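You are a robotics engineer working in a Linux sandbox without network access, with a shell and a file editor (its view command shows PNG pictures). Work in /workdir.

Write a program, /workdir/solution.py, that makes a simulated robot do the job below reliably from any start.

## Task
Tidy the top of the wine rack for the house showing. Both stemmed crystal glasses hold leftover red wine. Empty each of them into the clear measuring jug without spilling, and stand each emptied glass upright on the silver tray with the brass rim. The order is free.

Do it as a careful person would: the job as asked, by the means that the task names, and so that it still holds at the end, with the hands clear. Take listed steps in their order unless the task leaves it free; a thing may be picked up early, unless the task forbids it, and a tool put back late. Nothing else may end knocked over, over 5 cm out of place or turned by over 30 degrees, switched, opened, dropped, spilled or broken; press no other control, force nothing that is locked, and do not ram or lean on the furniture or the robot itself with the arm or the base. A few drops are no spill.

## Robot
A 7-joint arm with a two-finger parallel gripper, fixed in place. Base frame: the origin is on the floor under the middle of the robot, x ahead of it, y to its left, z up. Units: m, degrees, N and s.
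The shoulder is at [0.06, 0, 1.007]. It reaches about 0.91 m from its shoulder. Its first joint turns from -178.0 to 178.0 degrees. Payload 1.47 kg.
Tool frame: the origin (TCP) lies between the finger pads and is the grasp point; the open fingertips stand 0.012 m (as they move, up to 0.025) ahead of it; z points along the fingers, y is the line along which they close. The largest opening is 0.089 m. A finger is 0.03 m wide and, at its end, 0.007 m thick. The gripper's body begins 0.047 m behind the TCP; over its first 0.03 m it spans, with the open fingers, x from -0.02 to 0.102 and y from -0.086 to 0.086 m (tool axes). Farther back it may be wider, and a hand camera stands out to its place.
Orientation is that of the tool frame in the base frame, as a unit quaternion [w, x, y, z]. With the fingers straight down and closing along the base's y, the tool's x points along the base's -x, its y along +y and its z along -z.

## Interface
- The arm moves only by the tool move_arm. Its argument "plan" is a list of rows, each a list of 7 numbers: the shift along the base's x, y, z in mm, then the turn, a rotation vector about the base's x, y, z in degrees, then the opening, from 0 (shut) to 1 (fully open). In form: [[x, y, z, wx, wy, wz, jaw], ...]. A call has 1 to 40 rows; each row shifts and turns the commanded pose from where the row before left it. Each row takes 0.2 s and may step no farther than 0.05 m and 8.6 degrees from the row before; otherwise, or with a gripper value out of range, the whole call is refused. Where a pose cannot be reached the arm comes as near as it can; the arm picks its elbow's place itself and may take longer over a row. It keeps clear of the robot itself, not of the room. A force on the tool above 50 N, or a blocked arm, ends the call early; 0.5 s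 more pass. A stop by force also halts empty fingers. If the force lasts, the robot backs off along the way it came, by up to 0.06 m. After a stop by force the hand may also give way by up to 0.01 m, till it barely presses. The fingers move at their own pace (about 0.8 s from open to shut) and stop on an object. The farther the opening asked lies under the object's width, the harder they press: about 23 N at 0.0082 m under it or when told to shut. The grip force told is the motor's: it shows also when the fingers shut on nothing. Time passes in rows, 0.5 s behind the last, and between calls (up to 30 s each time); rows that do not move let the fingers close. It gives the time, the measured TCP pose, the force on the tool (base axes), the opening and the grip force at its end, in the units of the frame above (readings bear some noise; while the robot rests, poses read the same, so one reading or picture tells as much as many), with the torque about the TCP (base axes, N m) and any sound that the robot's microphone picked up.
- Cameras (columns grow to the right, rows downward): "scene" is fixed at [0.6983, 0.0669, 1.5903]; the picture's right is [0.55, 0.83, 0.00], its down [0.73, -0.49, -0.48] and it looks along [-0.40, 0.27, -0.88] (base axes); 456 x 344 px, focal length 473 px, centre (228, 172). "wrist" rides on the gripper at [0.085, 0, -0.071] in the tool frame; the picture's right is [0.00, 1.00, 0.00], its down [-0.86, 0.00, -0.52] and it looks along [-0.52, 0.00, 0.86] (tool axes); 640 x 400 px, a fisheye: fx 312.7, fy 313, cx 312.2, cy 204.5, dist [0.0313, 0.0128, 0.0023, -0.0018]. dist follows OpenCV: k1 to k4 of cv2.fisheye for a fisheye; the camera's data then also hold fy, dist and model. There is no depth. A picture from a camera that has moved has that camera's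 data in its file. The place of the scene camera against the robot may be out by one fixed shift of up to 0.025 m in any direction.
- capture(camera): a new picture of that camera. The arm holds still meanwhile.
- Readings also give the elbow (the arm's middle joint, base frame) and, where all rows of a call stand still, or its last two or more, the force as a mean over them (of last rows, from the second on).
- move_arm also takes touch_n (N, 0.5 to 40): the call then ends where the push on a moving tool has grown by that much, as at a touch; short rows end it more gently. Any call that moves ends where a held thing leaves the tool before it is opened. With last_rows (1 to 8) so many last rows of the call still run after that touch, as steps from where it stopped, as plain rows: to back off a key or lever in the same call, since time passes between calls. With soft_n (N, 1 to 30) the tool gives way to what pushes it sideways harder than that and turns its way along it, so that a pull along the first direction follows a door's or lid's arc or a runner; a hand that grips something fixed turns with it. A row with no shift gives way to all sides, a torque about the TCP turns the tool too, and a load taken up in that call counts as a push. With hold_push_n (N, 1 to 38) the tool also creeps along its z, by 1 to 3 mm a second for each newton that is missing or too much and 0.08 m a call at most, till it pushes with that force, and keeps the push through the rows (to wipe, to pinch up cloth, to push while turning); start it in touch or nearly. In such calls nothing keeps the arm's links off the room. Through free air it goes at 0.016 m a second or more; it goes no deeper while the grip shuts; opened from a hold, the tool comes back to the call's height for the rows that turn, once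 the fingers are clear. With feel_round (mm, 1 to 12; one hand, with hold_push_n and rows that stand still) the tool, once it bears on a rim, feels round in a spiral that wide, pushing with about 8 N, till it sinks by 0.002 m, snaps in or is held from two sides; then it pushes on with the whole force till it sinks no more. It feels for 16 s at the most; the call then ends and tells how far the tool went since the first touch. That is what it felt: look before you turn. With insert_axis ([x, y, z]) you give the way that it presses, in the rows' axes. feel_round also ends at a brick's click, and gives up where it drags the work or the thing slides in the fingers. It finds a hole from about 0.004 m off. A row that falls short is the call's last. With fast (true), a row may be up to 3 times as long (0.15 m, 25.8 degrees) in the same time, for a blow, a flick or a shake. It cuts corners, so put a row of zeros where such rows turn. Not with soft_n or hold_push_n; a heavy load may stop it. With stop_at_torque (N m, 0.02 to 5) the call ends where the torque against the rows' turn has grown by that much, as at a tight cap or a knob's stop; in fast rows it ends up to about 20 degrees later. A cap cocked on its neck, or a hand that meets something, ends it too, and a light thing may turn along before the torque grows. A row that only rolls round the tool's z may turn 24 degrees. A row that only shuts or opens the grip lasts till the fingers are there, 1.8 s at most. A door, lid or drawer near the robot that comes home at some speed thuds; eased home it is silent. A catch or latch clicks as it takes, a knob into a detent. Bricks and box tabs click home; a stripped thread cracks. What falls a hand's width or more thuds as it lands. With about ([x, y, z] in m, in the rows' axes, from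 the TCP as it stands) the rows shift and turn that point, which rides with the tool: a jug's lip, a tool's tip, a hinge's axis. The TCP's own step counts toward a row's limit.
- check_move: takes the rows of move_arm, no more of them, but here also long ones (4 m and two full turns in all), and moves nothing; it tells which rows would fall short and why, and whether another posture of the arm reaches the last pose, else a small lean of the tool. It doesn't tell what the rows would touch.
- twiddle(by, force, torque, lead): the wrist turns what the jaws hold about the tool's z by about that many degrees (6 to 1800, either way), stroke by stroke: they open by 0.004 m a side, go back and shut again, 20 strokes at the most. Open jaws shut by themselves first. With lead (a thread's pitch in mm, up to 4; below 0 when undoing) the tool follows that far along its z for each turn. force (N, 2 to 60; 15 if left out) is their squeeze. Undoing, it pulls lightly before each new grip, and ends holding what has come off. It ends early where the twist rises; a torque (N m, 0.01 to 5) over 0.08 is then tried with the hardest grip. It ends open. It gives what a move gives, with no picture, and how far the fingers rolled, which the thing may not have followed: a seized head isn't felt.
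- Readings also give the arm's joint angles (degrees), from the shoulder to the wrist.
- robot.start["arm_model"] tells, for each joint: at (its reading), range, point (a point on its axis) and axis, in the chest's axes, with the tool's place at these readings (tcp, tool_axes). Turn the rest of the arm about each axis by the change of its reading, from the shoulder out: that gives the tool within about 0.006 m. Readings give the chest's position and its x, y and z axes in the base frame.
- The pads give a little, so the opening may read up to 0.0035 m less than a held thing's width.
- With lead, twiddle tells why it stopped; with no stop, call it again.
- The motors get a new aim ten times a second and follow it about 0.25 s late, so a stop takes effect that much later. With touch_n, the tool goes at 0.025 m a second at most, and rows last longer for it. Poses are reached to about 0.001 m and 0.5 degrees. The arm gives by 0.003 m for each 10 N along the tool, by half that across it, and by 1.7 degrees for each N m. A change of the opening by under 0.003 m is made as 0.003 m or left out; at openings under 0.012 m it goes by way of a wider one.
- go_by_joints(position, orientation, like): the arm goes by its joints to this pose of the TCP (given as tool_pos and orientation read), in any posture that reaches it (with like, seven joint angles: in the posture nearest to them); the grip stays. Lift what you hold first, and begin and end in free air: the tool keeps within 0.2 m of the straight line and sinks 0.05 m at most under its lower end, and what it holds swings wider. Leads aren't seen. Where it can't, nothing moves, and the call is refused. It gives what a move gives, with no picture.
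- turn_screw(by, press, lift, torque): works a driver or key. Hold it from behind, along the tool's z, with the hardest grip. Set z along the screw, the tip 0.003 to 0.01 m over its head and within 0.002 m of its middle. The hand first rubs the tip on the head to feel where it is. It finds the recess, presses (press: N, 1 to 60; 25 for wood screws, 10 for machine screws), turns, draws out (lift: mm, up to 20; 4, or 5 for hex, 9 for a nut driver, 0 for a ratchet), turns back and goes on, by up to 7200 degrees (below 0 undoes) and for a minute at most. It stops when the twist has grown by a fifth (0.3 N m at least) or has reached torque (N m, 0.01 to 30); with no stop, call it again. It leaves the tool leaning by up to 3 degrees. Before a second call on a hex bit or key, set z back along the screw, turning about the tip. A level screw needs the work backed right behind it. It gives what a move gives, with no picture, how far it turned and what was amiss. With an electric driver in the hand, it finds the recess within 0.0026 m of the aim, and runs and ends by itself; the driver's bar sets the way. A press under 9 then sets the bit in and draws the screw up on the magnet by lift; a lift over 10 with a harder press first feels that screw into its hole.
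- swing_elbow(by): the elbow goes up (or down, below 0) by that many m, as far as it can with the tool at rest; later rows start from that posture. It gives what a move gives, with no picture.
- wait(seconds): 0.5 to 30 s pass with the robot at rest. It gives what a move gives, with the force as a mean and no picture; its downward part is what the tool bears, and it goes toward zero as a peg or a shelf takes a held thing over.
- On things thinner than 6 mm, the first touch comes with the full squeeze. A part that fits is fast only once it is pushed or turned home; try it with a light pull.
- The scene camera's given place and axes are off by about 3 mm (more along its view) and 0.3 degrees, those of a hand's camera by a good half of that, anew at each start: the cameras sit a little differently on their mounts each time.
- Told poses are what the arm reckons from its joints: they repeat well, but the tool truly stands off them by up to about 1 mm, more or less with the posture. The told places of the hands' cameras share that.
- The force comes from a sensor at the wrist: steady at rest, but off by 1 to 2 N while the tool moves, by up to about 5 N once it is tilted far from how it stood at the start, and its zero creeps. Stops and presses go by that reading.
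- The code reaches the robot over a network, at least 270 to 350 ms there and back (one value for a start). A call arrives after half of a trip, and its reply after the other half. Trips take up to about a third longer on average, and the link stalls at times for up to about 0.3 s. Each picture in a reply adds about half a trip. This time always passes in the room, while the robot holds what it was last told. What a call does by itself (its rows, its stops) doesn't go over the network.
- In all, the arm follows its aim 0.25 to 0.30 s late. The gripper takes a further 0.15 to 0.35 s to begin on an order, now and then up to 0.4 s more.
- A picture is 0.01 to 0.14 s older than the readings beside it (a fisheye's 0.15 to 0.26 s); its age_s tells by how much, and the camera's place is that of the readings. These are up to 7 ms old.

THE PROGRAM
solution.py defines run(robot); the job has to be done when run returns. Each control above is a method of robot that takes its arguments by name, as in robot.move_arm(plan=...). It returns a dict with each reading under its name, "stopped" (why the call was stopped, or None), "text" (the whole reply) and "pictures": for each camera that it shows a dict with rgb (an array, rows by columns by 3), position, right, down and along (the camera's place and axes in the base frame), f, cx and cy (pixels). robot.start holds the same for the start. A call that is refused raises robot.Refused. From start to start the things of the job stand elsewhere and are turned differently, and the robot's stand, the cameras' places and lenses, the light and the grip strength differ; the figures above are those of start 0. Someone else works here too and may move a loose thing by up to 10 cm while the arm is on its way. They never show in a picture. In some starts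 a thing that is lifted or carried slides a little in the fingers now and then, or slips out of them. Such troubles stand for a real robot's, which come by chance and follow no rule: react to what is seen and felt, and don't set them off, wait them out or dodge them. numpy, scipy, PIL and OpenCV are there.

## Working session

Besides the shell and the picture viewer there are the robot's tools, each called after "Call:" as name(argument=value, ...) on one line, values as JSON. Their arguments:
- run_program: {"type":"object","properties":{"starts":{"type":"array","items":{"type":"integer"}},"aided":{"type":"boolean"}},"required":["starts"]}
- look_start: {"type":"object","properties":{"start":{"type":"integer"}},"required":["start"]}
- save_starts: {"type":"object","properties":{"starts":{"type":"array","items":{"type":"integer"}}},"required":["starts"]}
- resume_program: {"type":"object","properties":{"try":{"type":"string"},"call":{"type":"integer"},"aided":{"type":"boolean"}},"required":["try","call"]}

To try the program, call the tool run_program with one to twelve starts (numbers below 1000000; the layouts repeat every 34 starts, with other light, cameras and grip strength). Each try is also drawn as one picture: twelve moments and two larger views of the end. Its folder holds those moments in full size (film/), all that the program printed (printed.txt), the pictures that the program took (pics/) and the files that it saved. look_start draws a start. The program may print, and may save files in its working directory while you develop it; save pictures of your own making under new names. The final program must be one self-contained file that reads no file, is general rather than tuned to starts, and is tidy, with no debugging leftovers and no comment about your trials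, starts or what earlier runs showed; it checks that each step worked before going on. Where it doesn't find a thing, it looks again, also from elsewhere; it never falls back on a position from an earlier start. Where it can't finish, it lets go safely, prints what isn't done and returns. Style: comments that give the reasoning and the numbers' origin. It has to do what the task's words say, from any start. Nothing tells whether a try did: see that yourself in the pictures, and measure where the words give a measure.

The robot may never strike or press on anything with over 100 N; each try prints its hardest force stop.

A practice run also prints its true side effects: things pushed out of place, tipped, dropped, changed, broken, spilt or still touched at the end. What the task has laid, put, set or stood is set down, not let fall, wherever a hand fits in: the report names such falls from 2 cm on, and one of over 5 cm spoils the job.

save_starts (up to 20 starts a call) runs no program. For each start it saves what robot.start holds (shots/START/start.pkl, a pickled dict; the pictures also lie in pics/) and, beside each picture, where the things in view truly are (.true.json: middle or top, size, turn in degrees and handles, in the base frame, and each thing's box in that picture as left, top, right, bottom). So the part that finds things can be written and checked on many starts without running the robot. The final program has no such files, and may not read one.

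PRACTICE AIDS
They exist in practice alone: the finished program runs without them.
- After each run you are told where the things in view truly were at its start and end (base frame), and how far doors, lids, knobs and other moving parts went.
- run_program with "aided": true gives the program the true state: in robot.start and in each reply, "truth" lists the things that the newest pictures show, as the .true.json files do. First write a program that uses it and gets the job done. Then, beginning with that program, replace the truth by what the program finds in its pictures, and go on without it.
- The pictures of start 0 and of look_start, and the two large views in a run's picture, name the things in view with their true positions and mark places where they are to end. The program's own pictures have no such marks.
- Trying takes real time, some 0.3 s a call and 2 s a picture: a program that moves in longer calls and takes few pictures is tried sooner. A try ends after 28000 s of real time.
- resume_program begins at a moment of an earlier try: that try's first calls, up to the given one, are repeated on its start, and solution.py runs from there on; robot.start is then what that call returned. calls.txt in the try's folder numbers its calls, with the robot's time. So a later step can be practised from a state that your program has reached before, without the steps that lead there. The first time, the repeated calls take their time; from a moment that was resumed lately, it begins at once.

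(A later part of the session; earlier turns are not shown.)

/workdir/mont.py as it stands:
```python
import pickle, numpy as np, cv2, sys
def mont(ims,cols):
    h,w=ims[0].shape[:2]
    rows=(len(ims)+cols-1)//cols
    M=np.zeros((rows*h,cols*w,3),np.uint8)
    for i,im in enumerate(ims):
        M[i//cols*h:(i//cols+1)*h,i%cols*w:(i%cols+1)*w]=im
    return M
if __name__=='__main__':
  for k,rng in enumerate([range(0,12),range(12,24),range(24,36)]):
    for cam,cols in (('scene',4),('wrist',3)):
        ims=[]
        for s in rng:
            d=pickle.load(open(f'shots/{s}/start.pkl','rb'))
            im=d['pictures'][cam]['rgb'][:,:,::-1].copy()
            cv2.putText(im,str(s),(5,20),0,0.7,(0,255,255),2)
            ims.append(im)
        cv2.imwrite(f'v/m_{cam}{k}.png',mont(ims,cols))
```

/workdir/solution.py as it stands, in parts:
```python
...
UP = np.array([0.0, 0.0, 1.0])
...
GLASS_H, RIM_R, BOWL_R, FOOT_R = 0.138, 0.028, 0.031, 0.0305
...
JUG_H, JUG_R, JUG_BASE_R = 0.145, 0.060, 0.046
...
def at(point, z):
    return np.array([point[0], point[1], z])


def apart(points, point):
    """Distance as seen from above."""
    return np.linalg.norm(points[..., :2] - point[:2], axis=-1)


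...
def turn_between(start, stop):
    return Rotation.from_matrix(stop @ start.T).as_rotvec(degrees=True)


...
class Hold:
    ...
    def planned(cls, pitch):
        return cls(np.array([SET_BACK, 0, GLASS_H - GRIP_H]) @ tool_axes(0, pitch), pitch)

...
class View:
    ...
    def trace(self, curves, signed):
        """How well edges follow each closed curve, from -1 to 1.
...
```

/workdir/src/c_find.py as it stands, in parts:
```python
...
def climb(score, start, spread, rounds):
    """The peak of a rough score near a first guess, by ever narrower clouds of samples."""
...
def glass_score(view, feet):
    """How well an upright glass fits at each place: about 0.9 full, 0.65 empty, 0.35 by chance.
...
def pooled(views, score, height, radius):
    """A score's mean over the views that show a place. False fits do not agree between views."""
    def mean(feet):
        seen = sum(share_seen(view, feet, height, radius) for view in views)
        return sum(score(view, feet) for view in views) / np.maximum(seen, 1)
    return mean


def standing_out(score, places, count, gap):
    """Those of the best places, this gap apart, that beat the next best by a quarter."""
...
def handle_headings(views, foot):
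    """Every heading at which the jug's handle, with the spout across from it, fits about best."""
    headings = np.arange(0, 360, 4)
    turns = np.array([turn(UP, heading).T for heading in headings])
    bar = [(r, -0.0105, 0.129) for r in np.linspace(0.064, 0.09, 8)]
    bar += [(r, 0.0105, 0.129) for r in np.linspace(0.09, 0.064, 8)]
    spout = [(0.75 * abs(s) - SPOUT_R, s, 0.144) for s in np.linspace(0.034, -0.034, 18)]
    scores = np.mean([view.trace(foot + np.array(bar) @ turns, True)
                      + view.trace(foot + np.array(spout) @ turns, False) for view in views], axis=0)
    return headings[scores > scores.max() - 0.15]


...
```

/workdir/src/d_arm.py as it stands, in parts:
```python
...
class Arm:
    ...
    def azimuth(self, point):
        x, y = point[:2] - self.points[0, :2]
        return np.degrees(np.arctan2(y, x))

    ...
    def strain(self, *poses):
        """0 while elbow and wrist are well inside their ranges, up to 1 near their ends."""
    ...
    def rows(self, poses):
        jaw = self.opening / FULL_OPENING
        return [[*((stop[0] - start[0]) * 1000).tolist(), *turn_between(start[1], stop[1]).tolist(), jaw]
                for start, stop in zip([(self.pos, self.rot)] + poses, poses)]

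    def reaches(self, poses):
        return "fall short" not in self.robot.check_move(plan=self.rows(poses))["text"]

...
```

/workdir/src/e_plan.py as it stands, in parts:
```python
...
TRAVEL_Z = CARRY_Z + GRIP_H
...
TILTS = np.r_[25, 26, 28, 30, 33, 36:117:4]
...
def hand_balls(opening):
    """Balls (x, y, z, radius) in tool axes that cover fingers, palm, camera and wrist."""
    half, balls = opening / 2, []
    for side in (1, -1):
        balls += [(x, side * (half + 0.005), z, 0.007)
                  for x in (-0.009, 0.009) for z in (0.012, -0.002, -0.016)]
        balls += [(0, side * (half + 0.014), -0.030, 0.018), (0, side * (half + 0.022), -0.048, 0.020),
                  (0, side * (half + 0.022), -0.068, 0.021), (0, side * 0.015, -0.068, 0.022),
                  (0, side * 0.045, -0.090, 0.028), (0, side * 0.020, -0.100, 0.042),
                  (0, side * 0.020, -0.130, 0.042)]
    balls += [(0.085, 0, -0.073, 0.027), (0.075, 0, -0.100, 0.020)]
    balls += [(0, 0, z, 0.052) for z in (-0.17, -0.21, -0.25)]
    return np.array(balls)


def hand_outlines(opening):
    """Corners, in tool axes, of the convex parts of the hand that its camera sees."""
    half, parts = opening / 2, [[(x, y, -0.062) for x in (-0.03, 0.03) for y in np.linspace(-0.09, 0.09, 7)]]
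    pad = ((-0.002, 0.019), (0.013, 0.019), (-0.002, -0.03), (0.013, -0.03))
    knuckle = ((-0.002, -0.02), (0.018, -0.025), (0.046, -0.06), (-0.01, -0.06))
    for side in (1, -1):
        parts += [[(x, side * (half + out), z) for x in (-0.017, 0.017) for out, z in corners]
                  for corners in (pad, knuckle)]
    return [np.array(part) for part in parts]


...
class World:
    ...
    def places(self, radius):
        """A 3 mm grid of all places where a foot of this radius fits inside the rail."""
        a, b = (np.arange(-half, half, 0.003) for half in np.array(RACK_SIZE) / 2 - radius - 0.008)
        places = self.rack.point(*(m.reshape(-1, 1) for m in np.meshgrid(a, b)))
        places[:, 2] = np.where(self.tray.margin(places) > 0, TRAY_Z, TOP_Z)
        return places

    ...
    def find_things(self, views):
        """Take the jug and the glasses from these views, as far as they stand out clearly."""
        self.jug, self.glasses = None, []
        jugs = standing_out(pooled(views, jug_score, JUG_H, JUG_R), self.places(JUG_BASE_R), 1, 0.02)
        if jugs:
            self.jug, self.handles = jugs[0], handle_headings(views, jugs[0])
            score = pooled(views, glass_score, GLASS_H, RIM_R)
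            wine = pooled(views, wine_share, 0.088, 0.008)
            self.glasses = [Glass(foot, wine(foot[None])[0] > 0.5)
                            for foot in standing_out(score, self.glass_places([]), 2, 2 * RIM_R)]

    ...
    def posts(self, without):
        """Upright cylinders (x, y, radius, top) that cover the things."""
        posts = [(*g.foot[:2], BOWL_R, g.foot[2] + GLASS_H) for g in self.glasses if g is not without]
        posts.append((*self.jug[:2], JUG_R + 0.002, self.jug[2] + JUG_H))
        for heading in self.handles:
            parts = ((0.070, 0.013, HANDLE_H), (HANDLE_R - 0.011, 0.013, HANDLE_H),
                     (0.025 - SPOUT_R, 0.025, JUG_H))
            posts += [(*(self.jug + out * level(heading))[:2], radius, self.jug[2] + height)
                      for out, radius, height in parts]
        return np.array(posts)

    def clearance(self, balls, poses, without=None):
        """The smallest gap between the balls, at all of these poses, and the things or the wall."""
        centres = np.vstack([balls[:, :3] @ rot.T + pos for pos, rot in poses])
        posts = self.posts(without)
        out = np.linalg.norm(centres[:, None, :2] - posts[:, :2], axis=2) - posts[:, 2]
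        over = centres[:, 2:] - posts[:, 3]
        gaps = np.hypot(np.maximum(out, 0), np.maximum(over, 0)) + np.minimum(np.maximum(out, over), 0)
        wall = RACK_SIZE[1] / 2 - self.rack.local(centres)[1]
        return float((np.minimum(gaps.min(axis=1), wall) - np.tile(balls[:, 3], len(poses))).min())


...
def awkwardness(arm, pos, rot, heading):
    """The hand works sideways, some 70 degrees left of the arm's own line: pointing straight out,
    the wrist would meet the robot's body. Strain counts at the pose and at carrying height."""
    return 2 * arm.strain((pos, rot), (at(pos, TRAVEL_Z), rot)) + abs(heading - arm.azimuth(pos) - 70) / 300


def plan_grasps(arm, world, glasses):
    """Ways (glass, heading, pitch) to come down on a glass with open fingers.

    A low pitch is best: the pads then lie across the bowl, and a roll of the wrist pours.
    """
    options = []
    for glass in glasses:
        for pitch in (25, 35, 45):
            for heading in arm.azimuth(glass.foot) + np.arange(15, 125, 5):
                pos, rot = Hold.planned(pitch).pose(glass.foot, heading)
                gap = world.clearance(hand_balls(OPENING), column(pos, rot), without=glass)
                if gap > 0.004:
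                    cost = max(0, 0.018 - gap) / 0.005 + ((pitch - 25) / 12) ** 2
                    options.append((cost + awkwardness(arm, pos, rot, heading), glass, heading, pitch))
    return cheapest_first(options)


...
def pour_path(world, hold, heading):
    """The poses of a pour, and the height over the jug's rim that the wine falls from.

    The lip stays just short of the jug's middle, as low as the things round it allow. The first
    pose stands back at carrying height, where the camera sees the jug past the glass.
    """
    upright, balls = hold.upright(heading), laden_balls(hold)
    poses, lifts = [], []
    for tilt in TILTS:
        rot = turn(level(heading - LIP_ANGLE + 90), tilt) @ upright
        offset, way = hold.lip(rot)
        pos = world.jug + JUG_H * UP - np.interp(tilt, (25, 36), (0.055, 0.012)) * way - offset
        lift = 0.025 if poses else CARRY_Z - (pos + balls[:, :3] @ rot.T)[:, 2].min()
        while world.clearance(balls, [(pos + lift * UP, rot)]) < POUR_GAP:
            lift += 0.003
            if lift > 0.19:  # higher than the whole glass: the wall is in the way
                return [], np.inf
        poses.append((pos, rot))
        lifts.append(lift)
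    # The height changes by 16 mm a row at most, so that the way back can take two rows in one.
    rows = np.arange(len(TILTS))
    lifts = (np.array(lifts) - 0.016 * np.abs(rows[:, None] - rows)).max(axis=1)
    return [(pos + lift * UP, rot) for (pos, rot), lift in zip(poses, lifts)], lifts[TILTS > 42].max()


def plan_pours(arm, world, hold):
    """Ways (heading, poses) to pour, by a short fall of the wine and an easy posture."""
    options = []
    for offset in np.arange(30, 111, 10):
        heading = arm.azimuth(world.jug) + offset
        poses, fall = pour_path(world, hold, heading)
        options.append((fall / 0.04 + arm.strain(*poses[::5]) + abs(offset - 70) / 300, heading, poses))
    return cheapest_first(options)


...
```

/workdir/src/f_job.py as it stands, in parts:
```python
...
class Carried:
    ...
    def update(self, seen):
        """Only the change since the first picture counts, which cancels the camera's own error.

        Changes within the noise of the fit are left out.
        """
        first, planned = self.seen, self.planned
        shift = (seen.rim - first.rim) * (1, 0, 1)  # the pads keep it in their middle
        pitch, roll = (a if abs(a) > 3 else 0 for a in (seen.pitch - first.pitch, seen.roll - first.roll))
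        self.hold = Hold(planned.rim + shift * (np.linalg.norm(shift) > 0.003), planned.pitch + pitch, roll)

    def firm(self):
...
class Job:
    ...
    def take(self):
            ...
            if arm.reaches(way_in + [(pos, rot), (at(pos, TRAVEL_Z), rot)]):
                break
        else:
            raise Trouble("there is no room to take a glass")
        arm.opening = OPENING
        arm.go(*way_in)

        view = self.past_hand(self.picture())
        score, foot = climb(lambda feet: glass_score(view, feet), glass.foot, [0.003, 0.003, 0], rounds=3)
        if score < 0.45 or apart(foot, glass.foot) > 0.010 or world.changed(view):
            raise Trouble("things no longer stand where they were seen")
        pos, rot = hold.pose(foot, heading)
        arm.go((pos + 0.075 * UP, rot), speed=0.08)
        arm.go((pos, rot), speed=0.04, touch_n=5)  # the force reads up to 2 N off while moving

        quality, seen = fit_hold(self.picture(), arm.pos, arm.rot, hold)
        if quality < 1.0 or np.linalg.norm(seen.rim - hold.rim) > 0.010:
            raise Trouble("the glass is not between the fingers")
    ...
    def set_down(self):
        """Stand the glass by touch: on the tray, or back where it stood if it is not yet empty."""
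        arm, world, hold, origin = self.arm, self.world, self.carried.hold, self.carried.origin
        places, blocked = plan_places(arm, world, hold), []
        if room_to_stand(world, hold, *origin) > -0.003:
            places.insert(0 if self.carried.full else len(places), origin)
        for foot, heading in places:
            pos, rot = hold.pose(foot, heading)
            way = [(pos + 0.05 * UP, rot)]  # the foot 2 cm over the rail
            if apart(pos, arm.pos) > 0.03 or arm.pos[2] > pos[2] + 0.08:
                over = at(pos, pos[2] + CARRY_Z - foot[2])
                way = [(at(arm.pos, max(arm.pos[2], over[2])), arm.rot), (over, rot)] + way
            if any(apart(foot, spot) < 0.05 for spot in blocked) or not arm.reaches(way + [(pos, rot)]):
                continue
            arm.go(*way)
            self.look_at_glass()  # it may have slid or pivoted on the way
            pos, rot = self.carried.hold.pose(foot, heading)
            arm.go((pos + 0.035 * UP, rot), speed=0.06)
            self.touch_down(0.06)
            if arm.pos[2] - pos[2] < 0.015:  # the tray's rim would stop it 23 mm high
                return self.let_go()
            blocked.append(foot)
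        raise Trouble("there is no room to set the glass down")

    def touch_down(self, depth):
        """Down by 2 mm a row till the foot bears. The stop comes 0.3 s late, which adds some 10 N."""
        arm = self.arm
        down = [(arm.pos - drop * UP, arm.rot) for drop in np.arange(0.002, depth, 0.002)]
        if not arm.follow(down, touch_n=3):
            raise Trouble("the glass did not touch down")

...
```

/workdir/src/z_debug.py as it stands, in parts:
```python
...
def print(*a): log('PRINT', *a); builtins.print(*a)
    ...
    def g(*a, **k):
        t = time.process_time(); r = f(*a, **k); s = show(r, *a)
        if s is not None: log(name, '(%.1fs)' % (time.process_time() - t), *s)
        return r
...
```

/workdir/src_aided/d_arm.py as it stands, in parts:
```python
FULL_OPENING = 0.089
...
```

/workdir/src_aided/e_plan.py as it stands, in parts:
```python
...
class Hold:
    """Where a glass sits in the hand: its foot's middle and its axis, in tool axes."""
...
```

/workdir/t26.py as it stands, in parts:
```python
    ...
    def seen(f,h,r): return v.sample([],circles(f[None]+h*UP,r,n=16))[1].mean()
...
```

```bash
cd /workdir && cp -r src src_before_tidy && python3 - <<'EOF'
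import re
def sub(path, old, new):
    s = open(path).read()
    assert s.count(old) == 1, (path, old, s.count(old))
    open(path, 'w').write(s.replace(old, new))

sub('src/c_find.py', '''    scores = np.mean([view.trace(foot + np.array(bar) @ turns, True)
                      + view.trace(foot + np.array(spout) @ turns, False) for view in views], axis=0)
''', '''    bars, spouts = foot + np.array(bar) @ turns, foot + np.array(spout) @ turns
    scores = np.mean([view.trace(bars, True) + view.trace(spouts, False) for view in views], axis=0)
''')
sub('src/d_arm.py', '''        jaw = self.opening / FULL_OPENING
        return [[*((stop[0] - start[0]) * 1000).tolist(), *turn_between(start[1], stop[1]).tolist(), jaw]
                for start, stop in zip([(self.pos, self.rot)] + poses, poses)]
''', '''        jaw = self.opening / FULL_OPENING
        return [np.r_[(stop[0] - start[0]) * 1000, turn_between(start[1], stop[1]), jaw].tolist()
                for start, stop in zip([(self.pos, self.rot)] + poses, poses)]
''')
sub('src/e_plan.py', '''        balls += [(0, side * (half + 0.014), -0.030, 0.018), (0, side * (half + 0.022), -0.048, 0.020),
                  (0, side * (half + 0.022), -0.068, 0.021), (0, side * 0.015, -0.068, 0.022),
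                  (0, side * 0.045, -0.090, 0.028), (0, side * 0.020, -0.100, 0.042),
                  (0, side * 0.020, -0.130, 0.042)]
''', '''        balls += [(0, side * (half + out), z, radius) for out, z, radius in
                  ((0.014, -0.030, 0.018), (0.022, -0.048, 0.020), (0.022, -0.068, 0.021))]
        balls += [(0, side * 0.015, -0.068, 0.022), (0, side * 0.045, -0.090, 0.028),
                  (0, side * 0.020, -0.100, 0.042), (0, side * 0.020, -0.130, 0.042)]
''')
sub('src/e_plan.py', '''    half, parts = opening / 2, [[(x, y, -0.062) for x in (-0.03, 0.03) for y in np.linspace(-0.09, 0.09, 7)]]
''', '''    palm = [(x, y, -0.062) for x in (-0.03, 0.03) for y in np.linspace(-0.09, 0.09, 7)]
''')
sub('src/e_plan.py', '''    for side in (1, -1):
        parts += [[(x, side * (half + out), z) for x in (-0.017, 0.017) for out, z in corners]
                  for corners in (pad, knuckle)]
    return [np.array(part) for part in parts]
''', '''    fingers = [[(x, side * (opening / 2 + out), z) for x in (-0.017, 0.017) for out, z in corners]
               for side in (1, -1) for corners in (pad, knuckle)]
    return [np.array(part) for part in [palm] + fingers]
''')
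sub('src/e_plan.py', '''        jugs = standing_out(pooled(views, jug_score, JUG_H, JUG_R), self.places(JUG_BASE_R), 1, 0.02)
''', '''        score = pooled(views, jug_score, JUG_H, JUG_R)
        jugs = standing_out(score, self.places(JUG_BASE_R), 1, 0.02)
''')
sub('src/e_plan.py', '''        posts = [(*g.foot[:2], BOWL_R, g.foot[2] + GLASS_H) for g in self.glasses if g is not without]
''', '''        posts = [(*glass.foot[:2], BOWL_R, glass.foot[2] + GLASS_H)
                 for glass in self.glasses if glass is not without]
''')
sub('src/e_plan.py', '''        gaps = np.hypot(np.maximum(out, 0), np.maximum(over, 0)) + np.minimum(np.maximum(out, over), 0)
''', '''        inside = np.minimum(np.maximum(out, over), 0)
        gaps = np.hypot(np.maximum(out, 0), np.maximum(over, 0)) + inside
''')
sub('src/e_plan.py', '''    return 2 * arm.strain((pos, rot), (at(pos, TRAVEL_Z), rot)) + abs(heading - arm.azimuth(pos) - 70) / 300
''', '''    strain = arm.strain((pos, rot), (at(pos, TRAVEL_Z), rot))
    return 2 * strain + abs(heading - arm.azimuth(pos) - 70) / 300
''')
sub('src/e_plan.py', '''                    options.append((cost + awkwardness(arm, pos, rot, heading), glass, heading, pitch))
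''', '''                    cost += awkwardness(arm, pos, rot, heading)
                    options.append((cost, glass, heading, pitch))
''')
sub('src/e_plan.py', '''    return [(pos + lift * UP, rot) for (pos, rot), lift in zip(poses, lifts)], lifts[TILTS > 42].max()
''', '''    poses = [(pos + lift * UP, rot) for (pos, rot), lift in zip(poses, lifts)]
    return poses, lifts[TILTS > 42].max()
''')
sub('src/e_plan.py', '''        options.append((fall / 0.04 + arm.strain(*poses[::5]) + abs(offset - 70) / 300, heading, poses))
''', '''        cost = fall / 0.04 + arm.strain(*poses[::5]) + abs(offset - 70) / 300
        options.append((cost, heading, poses))
''')
sub('src/f_job.py', '''        pitch, roll = (a if abs(a) > 3 else 0 for a in (seen.pitch - first.pitch, seen.roll - first.roll))
        self.hold = Hold(planned.rim + shift * (np.linalg.norm(shift) > 0.003), planned.pitch + pitch, roll)
''', '''        shift *= np.linalg.norm(shift) > 0.003
        turns = seen.pitch - first.pitch, seen.roll - first.roll
        pitch, roll = (angle if abs(angle) > 3 else 0 for angle in turns)
        self.hold = Hold(planned.rim + shift, planned.pitch + pitch, roll)
''')
sub('src/f_job.py', '''        score, foot = climb(lambda feet: glass_score(view, feet), glass.foot, [0.003, 0.003, 0], rounds=3)
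''', '''        score, foot = climb(lambda feet: glass_score(view, feet), glass.foot, [3e-3, 3e-3, 0], 3)
''')
sub('src/f_job.py', '''            if any(apart(foot, spot) < 0.05 for spot in blocked) or not arm.reaches(way + [(pos, rot)]):
                continue
''', '''            tried = any(apart(foot, spot) < 0.05 for spot in blocked)
            if tried or not arm.reaches(way + [(pos, rot)]):
                continue
''')
sub('src/f_job.py', '''        """Down by 2 mm a row till the foot bears. The stop comes 0.3 s late, which adds some 10 N."""
''', '''        """Down by 2 mm a row till the foot bears. The stop comes 0.3 s late, adding some 10 N."""
''')
EOF
./mk.sh a_ b_ c_ d_ e_ f_; awk 'length>100' solution.py; wc -l solution.py; cat src/z_debug.py
```

```text
1022 solution.py
import pickle, time, traceback, builtins
LINES, META = [], []
def log(*a): LINES.append(' '.join(str(np.round(x, 4).tolist()) if isinstance(x, (np.ndarray, float, np.floating)) else str(x) for x in a))
def print(*a): log('PRINT', *a); builtins.print(*a)
def wrap(owner, name, show):
    f = getattr(owner, name) if owner else globals()[name]
    def g(*a, **k):
        t = time.process_time(); r = f(*a, **k); s = show(r, *a)
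        if s is not None: log(name, '(%.1fs)' % (time.process_time() - t), *s)
        return r
    if owner: setattr(owner, name, g)
    else: globals()[name] = g
def _note(o, arm, _):
    tr = [(t['name'][:3], t['centre'], t.get('tilt')) for t in o.get('truth', []) if 'glass' in t['name'] or 'jug' in t['name']]
    for t in sorted(o.get('truth', []), key=lambda t: -apart(np.array(t['centre']), arm.pos) if 'centre' in t else 0):
        if 'glass' in t['name'] and np.linalg.norm(np.array(t['centre']) - arm.pos) < 0.09:
            tr = ['HELD', np.round(1e3 * (arm.rot.T @ (np.array(t['centre']) - arm.pos))), t['tilt']]
    if 'tool_pos' not in o:
        for c, p in o['pictures'].items():
            META.append(dict(tag=traceback.extract_stack()[-3].name, camera=c, pic=p, truth=o.get('truth', []), pos=arm.pos, rot=arm.rot, width=arm.width))
        return ['PIC', len(META) - 1, META[-1]['tag'], *tr]
    return ['  t%.1f' % o['t'], (o['stopped'] or '')[:50], o['tool_pos'], o['joint angles'], o['ft_force'], o['width'], o['grasp_force'], [(k, o[k]) for k in o if 'sound' in k or 'heard' in k], *(tr if 'HELD' in tr[:1] else [])]
wrap(Arm, 'note', _note)
def _picture(self, camera='wrist'):
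    o = self.robot.capture(camera=camera); log(*_note(o, self.arm, None)); return View(o['pictures'][camera])
Job.picture = _picture
wrap(Arm, 'reaches', lambda r, *a: None if r else ['NO'])
wrap(None, 'find_tray', lambda r, *a: [r[0], r[1].centre, r[1].heading])
wrap(None, 'find_rack', lambda r, *a: [r[0], r[1].centre, r[1].heading])
wrap(World, 'find_things', lambda r, w, v: [w.jug, w.handles, *[x for g in w.glasses for x in (g.foot, g.full)]])
wrap(World, 'changed', lambda r, *a: [r])
wrap(None, 'here_and_elsewhere', lambda r, v, s, *a: [s.__name__, *r])
wrap(None, 'fit_hold', lambda r, v, p, rot, g: [r[0], 'rim', np.round(1e3 * (r[1].rim - g.rim), 1), 'dh', round(1e3 * (r[1].grip_h - g.grip_h), 1), 'dpitch', round(r[1].pitch - g.pitch, 1)])
wrap(None, 'wine_left', lambda r, *a: [r])
wrap(None, 'plan_grasps', lambda r, *a: [len(r)] + ([r[0][0].foot, r[0][1], r[0][2]] if r else []))
wrap(None, 'plan_pours', lambda r, *a: [len(r)] + ([r[0][0]] if r else []))
wrap(None, 'plan_places', lambda r, *a: [len(r)] + (list(r[0]) if r else []))
wrap(None, 'plan_ease', lambda r, *a: [r])
_run = run
def run(robot):
    try: _run(robot)
    except Exception: log(traceback.format_exc()); raise
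    finally:
        for m in META: m['pic'] = dict(m['pic'], rgb=cv2.imencode('.png', m['pic']['rgb'])[1])
        open('log.txt', 'w').write('\n'.join(LINES) + '\n'); pickle.dump(META, open('meta.pkl', 'wb'))
```

Call:
run_program(starts=[100,101,102,103,104,105,106,107,108,109,110,111], aided=false)

```text
start 100: the program ran to its end; ended at 156 s after 60 calls; force stops 0; side effects: none; picture: runs/021_start100/film.png
truly, at the start (base frame, m): crystal wine glass middle [0.537, 0.156, 0.804], turned 135.0 degrees; measuring jug middle [0.65, 0.305, 0.807], turned -135.0 degrees; brass-rimmed tray top [0.416, 0.439, 0.74], turned 135.0 degrees; crystal wine glass middle [0.518, 0.243, 0.804], turned 152.0 degrees
truly, at the end (base frame, m): crystal wine glass middle [0.333, 0.447, 0.808], turned 161.0 degrees; measuring jug middle [0.65, 0.305, 0.807], turned -135.0 degrees; brass-rimmed tray top [0.416, 0.439, 0.74], turned 135.0 degrees; crystal wine glass middle [0.421, 0.357, 0.808], turned -156.0 degrees; brass-rimmed tray middle [0.416, 0.439, 0.75], turned 135.0 degrees
Both glasses are empty and stand on the tray.

start 101: the program ran to its end; ended at 161 s after 60 calls; force stops 0; side effects: none; picture: runs/021_start101/film.png
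truly, at the start (base frame, m): crystal wine glass middle [0.537, 0.156, 0.804], turned 135.0 degrees; measuring jug middle [0.65, 0.305, 0.807], turned -135.0 degrees; brass-rimmed tray top [0.416, 0.439, 0.74], turned 135.0 degrees; crystal wine glass middle [0.518, 0.243, 0.804], turned 152.0 degrees
truly, at the end (base frame, m): crystal wine glass middle [0.33, 0.44, 0.808], turned 164.0 degrees; measuring jug middle [0.65, 0.305, 0.807], turned -135.0 degrees; brass-rimmed tray top [0.416, 0.439, 0.74], turned 135.0 degrees; crystal wine glass middle [0.418, 0.356, 0.808], turned -161.0 degrees; brass-rimmed tray middle [0.416, 0.439, 0.75], turned 135.0 degrees
Both glasses are empty and stand on the tray.

start 102: the program ran to its end; ended at 161 s after 60 calls; force stops 0; side effects: none; picture: runs/021_start102/film.png
truly, at the start (base frame, m): crystal wine glass middle [0.461, 0.232, 0.804], turned 135.0 degrees; measuring jug middle [0.581, 0.373, 0.807], turned -47.0 degrees; brass-rimmed tray top [0.341, 0.515, 0.74], turned 135.0 degrees; crystal wine glass middle [0.442, 0.319, 0.804], turned 152.0 degrees
truly, at the end (base frame, m): crystal wine glass middle [0.333, 0.597, 0.808], turned 141.0 degrees; measuring jug middle [0.581, 0.373, 0.807], turned -47.0 degrees; brass-rimmed tray top [0.341, 0.515, 0.74], turned 135.0 degrees; crystal wine glass middle [0.299, 0.478, 0.808], turned 176.0 degrees
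Both glasses are empty and stand on the tray.

start 103: the program ran to its end; ended at 191 s after 76 calls; force stops 0; side effects: none; picture: runs/021_start103/film.png
truly, at the start (base frame, m): crystal wine glass middle [0.516, 0.153, 0.804], turned 135.0 degrees; measuring jug middle [0.57, 0.314, 0.807], turned -135.0 degrees; brass-rimmed tray top [0.337, 0.448, 0.74], turned 135.0 degrees; crystal wine glass middle [0.438, 0.252, 0.804], turned 152.0 degrees
truly, at the end (base frame, m): crystal wine glass middle [0.24, 0.486, 0.808], turned 126.0 degrees; measuring jug middle [0.57, 0.314, 0.807], turned -135.0 degrees; brass-rimmed tray top [0.337, 0.448, 0.74], turned 135.0 degrees; crystal wine glass middle [0.333, 0.366, 0.808], turned -133.0 degrees
Starting the step afresh: the glass has slid in the fingers
Both glasses are empty and stand on the tray.

start 104: the program ran to its end; ended at 164 s after 60 calls; force stops 0; side effects: none; picture: runs/021_start104/film.png
truly, at the start (base frame, m): crystal wine glass middle [0.47, 0.152, 0.804], turned 135.0 degrees; measuring jug middle [0.584, 0.301, 0.807], turned -135.0 degrees; brass-rimmed tray top [0.35, 0.435, 0.74], turned 135.0 degrees; crystal wine glass middle [0.451, 0.239, 0.804], turned 152.0 degrees
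truly, at the end (base frame, m): crystal wine glass middle [0.27, 0.434, 0.808], turned -176.0 degrees; measuring jug middle [0.584, 0.301, 0.807], turned -135.0 degrees; brass-rimmed tray top [0.35, 0.435, 0.74], turned 135.0 degrees; crystal wine glass middle [0.357, 0.351, 0.808], turned -150.0 degrees; brass-rimmed tray middle [0.35, 0.435, 0.75], turned 135.0 degrees
Both glasses are empty and stand on the tray.

start 105: the program ran to its end; ended at 156 s after 60 calls; force stops 0; side effects: none; picture: runs/021_start105/film.png
truly, at the start (base frame, m): crystal wine glass middle [0.57, 0.194, 0.804], turned 135.0 degrees; measuring jug middle [0.683, 0.343, 0.807], turned -135.0 degrees; brass-rimmed tray top [0.441, 0.499, 0.74], turned -46.0 degrees; crystal wine glass middle [0.551, 0.281, 0.804], turned 152.0 degrees
truly, at the end (base frame, m): crystal wine glass middle [0.351, 0.509, 0.808], turned 160.0 degrees; measuring jug middle [0.683, 0.343, 0.807], turned -135.0 degrees; brass-rimmed tray top [0.441, 0.499, 0.74], turned -46.0 degrees; crystal wine glass middle [0.433, 0.423, 0.808], turned -168.0 degrees
Both glasses are empty and stand on the tray.

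start 106: the program ran to its end; ended at 158 s after 60 calls; force stops 0; side effects: none; picture: runs/021_start106/film.png
truly, at the start (base frame, m): crystal wine glass middle [0.564, 0.129, 0.804], turned 135.0 degrees; measuring jug middle [0.678, 0.277, 0.807], turned -135.0 degrees; brass-rimmed tray top [0.444, 0.412, 0.74], turned 135.0 degrees; crystal wine glass middle [0.545, 0.216, 0.804], turned 152.0 degrees
truly, at the end (base frame, m): crystal wine glass middle [0.432, 0.495, 0.808], turned 174.0 degrees; measuring jug middle [0.678, 0.277, 0.807], turned -135.0 degrees; brass-rimmed tray top [0.444, 0.412, 0.74], turned 135.0 degrees; crystal wine glass middle [0.398, 0.375, 0.808], turned -154.0 degrees; brass-rimmed tray middle [0.444, 0.412, 0.75], turned 135.0 degrees
Both glasses are empty and stand on the tray.

start 107: the program ran to its end; ended at 163 s after 60 calls; force stops 0; side effects: none; picture: runs/021_start107/film.png
truly, at the start (base frame, m): crystal wine glass middle [0.53, 0.093, 0.804], turned 135.0 degrees; measuring jug middle [0.667, 0.248, 0.807], turned -145.0 degrees; brass-rimmed tray top [0.409, 0.375, 0.74], turned 135.0 degrees; crystal wine glass middle [0.511, 0.18, 0.804], turned 152.0 degrees
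truly, at the end (base frame, m): crystal wine glass middle [0.328, 0.379, 0.808], turned 162.0 degrees; measuring jug middle [0.667, 0.248, 0.807], turned -145.0 degrees; crystal wine glass middle [0.456, 0.331, 0.808], turned 161.0 degrees; brass-rimmed tray middle [0.409, 0.375, 0.75], turned 135.0 degrees
Both glasses are empty and stand on the tray.

start 108: the program ran to its end; ended at 159 s after 60 calls; force stops 0; side effects: none; picture: runs/021_start108/film.png
truly, at the start (base frame, m): crystal wine glass middle [0.497, 0.125, 0.804], turned 135.0 degrees; measuring jug middle [0.611, 0.274, 0.807], turned -135.0 degrees; brass-rimmed tray top [0.377, 0.408, 0.74], turned 135.0 degrees; crystal wine glass middle [0.478, 0.212, 0.804], turned 152.0 degrees
truly, at the end (base frame, m): crystal wine glass middle [0.291, 0.416, 0.808], turned 179.0 degrees; measuring jug middle [0.611, 0.274, 0.807], turned -135.0 degrees; brass-rimmed tray top [0.377, 0.408, 0.74], turned 135.0 degrees; crystal wine glass middle [0.377, 0.331, 0.808], turned -154.0 degrees; brass-rimmed tray middle [0.377, 0.408, 0.75], turned 135.0 degrees
Both glasses are empty and stand on the tray.

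start 109: the program ran to its end; ended at 161 s after 60 calls; force stops 0; side effects: none; picture: runs/021_start109/film.png
truly, at the start (base frame, m): crystal wine glass middle [0.53, 0.234, 0.804], turned 135.0 degrees; measuring jug middle [0.627, 0.414, 0.807], turned 17.0 degrees; brass-rimmed tray top [0.374, 0.548, 0.74], turned -44.0 degrees; crystal wine glass middle [0.48, 0.327, 0.804], turned -29.0 degrees
truly, at the end (base frame, m): crystal wine glass middle [0.293, 0.552, 0.808], turned 170.0 degrees; measuring jug middle [0.627, 0.414, 0.807], turned 17.0 degrees; brass-rimmed tray top [0.374, 0.548, 0.74], turned -44.0 degrees; crystal wine glass middle [0.377, 0.47, 0.808], turned -27.0 degrees
Both glasses are empty and stand on the tray.

start 110: the program ran to its end; ended at 159 s after 60 calls; force stops 0; side effects: none; picture: runs/021_start110/film.png
truly, at the start (base frame, m): crystal wine glass middle [0.567, 0.126, 0.804], turned 135.0 degrees; measuring jug middle [0.681, 0.275, 0.807], turned -135.0 degrees; brass-rimmed tray top [0.447, 0.409, 0.74], turned 135.0 degrees; crystal wine glass middle [0.548, 0.213, 0.804], turned 152.0 degrees
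truly, at the end (base frame, m): crystal wine glass middle [0.363, 0.413, 0.808], turned 161.0 degrees; measuring jug middle [0.681, 0.275, 0.807], turned -135.0 degrees; brass-rimmed tray top [0.447, 0.409, 0.74], turned 135.0 degrees; crystal wine glass middle [0.45, 0.327, 0.808], turned -167.0 degrees; brass-rimmed tray middle [0.447, 0.409, 0.75], turned 135.0 degrees
Both glasses are empty and stand on the tray.

start 111: the program ran to its end; ended at 154 s after 60 calls; force stops 0; side effects: none; picture: runs/021_start111/film.png
truly, at the start (base frame, m): crystal wine glass middle [0.568, 0.196, 0.804], turned 135.0 degrees; measuring jug middle [0.672, 0.361, 0.807], turned -65.0 degrees; brass-rimmed tray top [0.422, 0.523, 0.74], turned 130.0 degrees; crystal wine glass middle [0.549, 0.283, 0.804], turned 152.0 degrees
truly, at the end (base frame, m): crystal wine glass middle [0.338, 0.541, 0.808], turned 177.0 degrees; measuring jug middle [0.672, 0.361, 0.807], turned -65.0 degrees; brass-rimmed tray top [0.422, 0.523, 0.74], turned 130.0 degrees; crystal wine glass middle [0.416, 0.45, 0.808], turned 173.0 degrees
Both glasses are empty and stand on the tray.
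```

```bash
cd /workdir && ls runs/021_start100 runs/021_start100/film runs/021_start100/pics && cat mp.py
```

```text
runs/021_start100:
calls.txt
film
film.png
pics
printed.txt
solution.py

runs/021_start100/film:
00_0s.png
01_15s.png
02_30s.png
03_45s.png
04_59s.png
05_74s.png
06_80s.png
07_92s.png
08_107s.png
09_124s.png
10_139s.png
11_156s.png

runs/021_start100/pics:
000_scene.json
000_scene.png
000_wrist.json
000_wrist.png
003_wrist.json
003_wrist.png
005_wrist.json
005_wrist.png
009_wrist.json
009_wrist.png
013_wrist.json
013_wrist.png
017_wrist.json
017_wrist.png
020_wrist.json
020_wrist.png
024_wrist.json
024_wrist.png
028_wrist.json
028_wrist.png
033_wrist.json
033_wrist.png
041_wrist.json
041_wrist.png
044_wrist.json
044_wrist.png
048_wrist.json
048_wrist.png
052_wrist.json
052_wrist.png
056_wrist.json
056_wrist.png
058_wrist.json
058_wrist.png
062_wrist.json
062_wrist.png
066_wrist.json
066_wrist.png
070_wrist.json
070_wrist.png
078_wrist.json
078_wrist.png
080_wrist.json
080_wrist.png
import cv2,sys,glob,os,numpy as np
from mont import mont
# usage: mp.py rundir cam cols scale [indices]
d,cam,cols,sc=sys.argv[1],sys.argv[2],int(sys.argv[3]),float(sys.argv[4])
d=glob.glob('runs/'+d+'*')[0]
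fs=sorted(glob.glob(f'{d}/pics/*_{cam}.png'))
if len(sys.argv)>5: fs=eval('fs['+sys.argv[5]+']') if ':' in sys.argv[5] else [fs[int(i)] for i in sys.argv[5].split(',')]
ims=[]
for f in fs:
    im=cv2.imread(f); im=np.clip(im*(110/im.mean()),0,255).astype(np.uint8); im=cv2.resize(im,None,fx=sc,fy=sc,interpolation=cv2.INTER_AREA if sc<1 else cv2.INTER_CUBIC)
    cv2.putText(im,os.path.basename(f)[:3],(5,20),0,0.6,(0,255,255),2); ims.append(im)
cv2.imwrite('v/a.png' if cam=='wrist' else 'v/b.png',mont(ims,cols)); print([os.path.basename(f)[:3] for f in fs])
```

View /workdir/runs/021_start103/film.png

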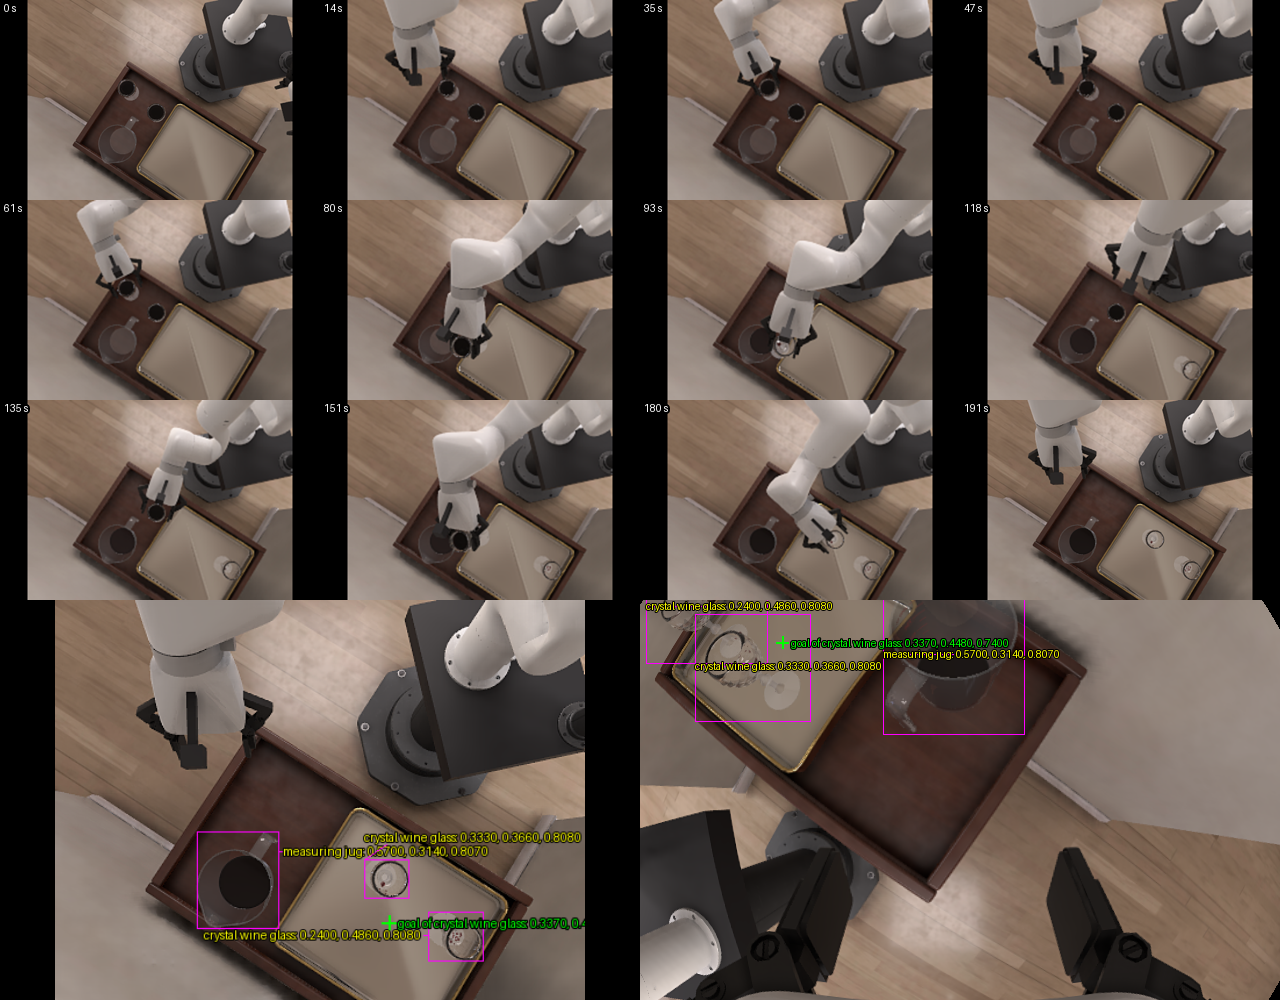

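```bash
cd /workdir && cat > endm.py <<'EOF'
import cv2,sys,glob,os,numpy as np
from mont import mont
ims=[]
for d in sorted(glob.glob('runs/'+sys.argv[1]+'*')):
    f=sorted(glob.glob(d+'/film/*.png'))[-1]
    im=cv2.imread(f); im=np.clip(im*(115/im.mean()),0,255).astype(np.uint8)
    im=cv2.resize(im,(456,344),interpolation=cv2.INTER_AREA) if im.shape[1]!=456 else im
    cv2.putText(im,d.split('start')[-1],(5,20),0,0.6,(0,255,255),2); ims.append(im)
print(im.shape)
cv2.imwrite('v/a.png',mont(ims,4))
EOF
python3 endm.py 021; python3 -c "
import cv2;print(cv2.imread('/workdir/runs/021_start100/film/11_156s.png').shape)"
```

```text
(344, 456, 3)
(400, 640, 3)
```

View /workdir/v/a.png

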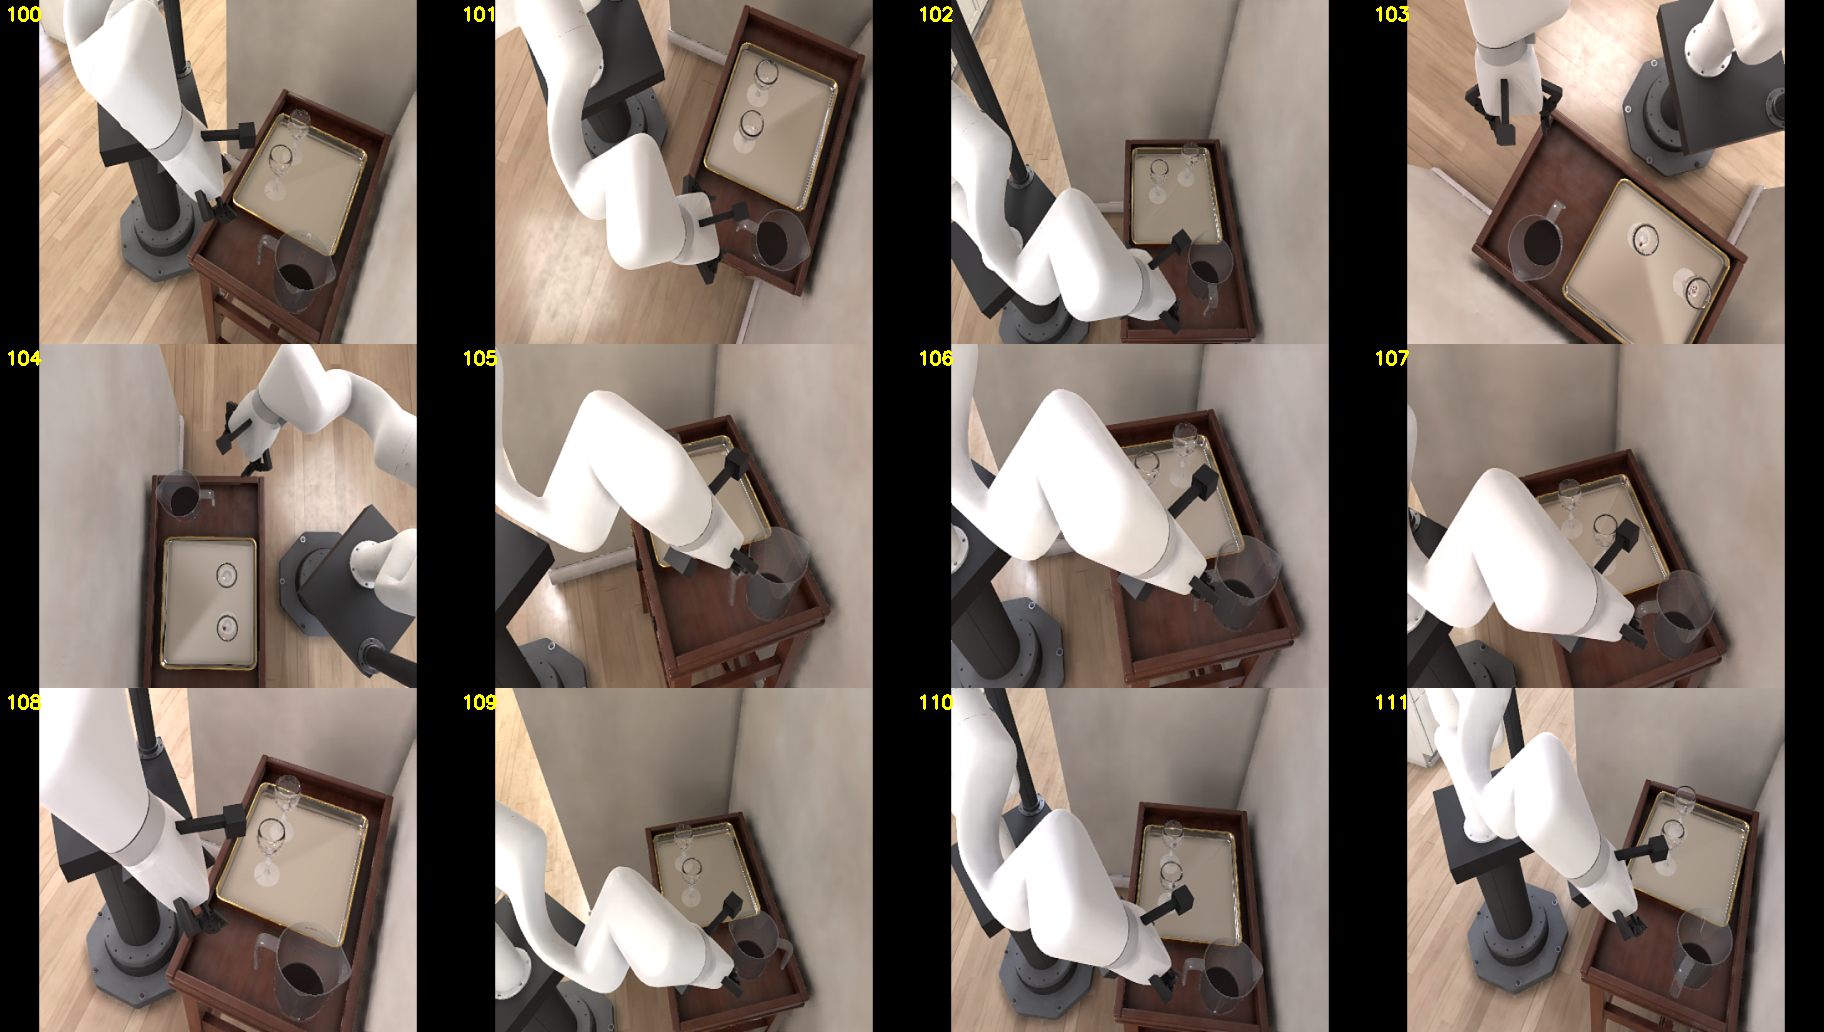

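```bash
cd /workdir && cat runs/021_start100/calls.txt | cut -c1-110 | head -70
```

```text
1 8.3 s go_by_joints
2 8.7 s capture
3 11.7 s go_by_joints
4 12.0 s capture
5 15.2 s check_move
6 19.2 s move_arm
7 19.5 s capture
8 21.8 s move_arm
9 26.3 s move_arm
10 26.7 s capture
11 29.7 s move_arm
12 33.9 s move_arm
13 34.3 s capture
14 38.4 s move_arm
15 38.7 s capture
16 40.1 s check_move
17 44.6 s move_arm
18 44.9 s capture
19 52.9 s move_arm
20 57.5 s move_arm
21 57.9 s capture
22 59.4 s check_move
23 66.1 s move_arm
24 66.4 s capture
25 68.9 s move_arm
26 73.8 s move_arm
27 75.8 s move_arm
28 79.7 s move_arm
29 82.6 s go_by_joints
30 82.9 s capture
31 85.7 s go_by_joints
32 86.0 s capture
33 88.4 s check_move
34 92.5 s move_arm
35 92.8 s capture
36 95.0 s move_arm
37 99.6 s move_arm
38 99.9 s capture
39 102.7 s move_arm
40 106.6 s move_arm
41 106.9 s capture
42 110.8 s move_arm
43 111.1 s capture
44 112.3 s check_move
45 115.9 s move_arm
46 116.2 s capture
47 124.1 s move_arm
48 128.8 s move_arm
49 129.1 s capture
50 130.7 s check_move
51 136.0 s move_arm
52 136.3 s capture
53 138.8 s move_arm
54 143.6 s move_arm
55 145.7 s move_arm
56 149.5 s move_arm
57 152.3 s go_by_joints
58 152.6 s capture
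59 155.3 s go_by_joints
60 155.6 s capture
```

```bash
cd /workdir && cat > endg.py <<'EOF'
import cv2,sys,glob,os,json,numpy as np
from mont import mont
# the last in-hand picture before each set-down (camera low, over the tray)
ims=[]
for d in sorted(glob.glob('runs/'+sys.argv[1]+'*')):
    calls=[l.split()[-1] for l in open(d+'/calls.txt')]
    fs=[f for f in sorted(glob.glob(d+'/pics/*_wrist.png'))][1:]
    caps=[i for i,c in enumerate(calls) if c=='capture']
    if len(fs)!=len(caps): print(d,len(fs),len(caps)); continue
    for f,i in zip(fs,caps):
        if calls[i+1:i+6]==['move_arm']*4+['go_by_joints'] and calls[i-2]=='check_move':
            im=cv2.imread(f); im=np.clip(im*(115/im.mean()),0,255).astype(np.uint8)
            im=cv2.resize(im[70:330,182:442],None,fx=1.1,fy=1.1,interpolation=cv2.INTER_CUBIC)
            cv2.putText(im,d.split('start')[-1]+' '+os.path.basename(f)[:3],(5,20),0,0.6,(0,255,255),2); ims.append(im)
cv2.imwrite('v/a.png',mont(ims,6)); print(len(ims))
EOF
python3 endg.py 021
```

```text
24
```

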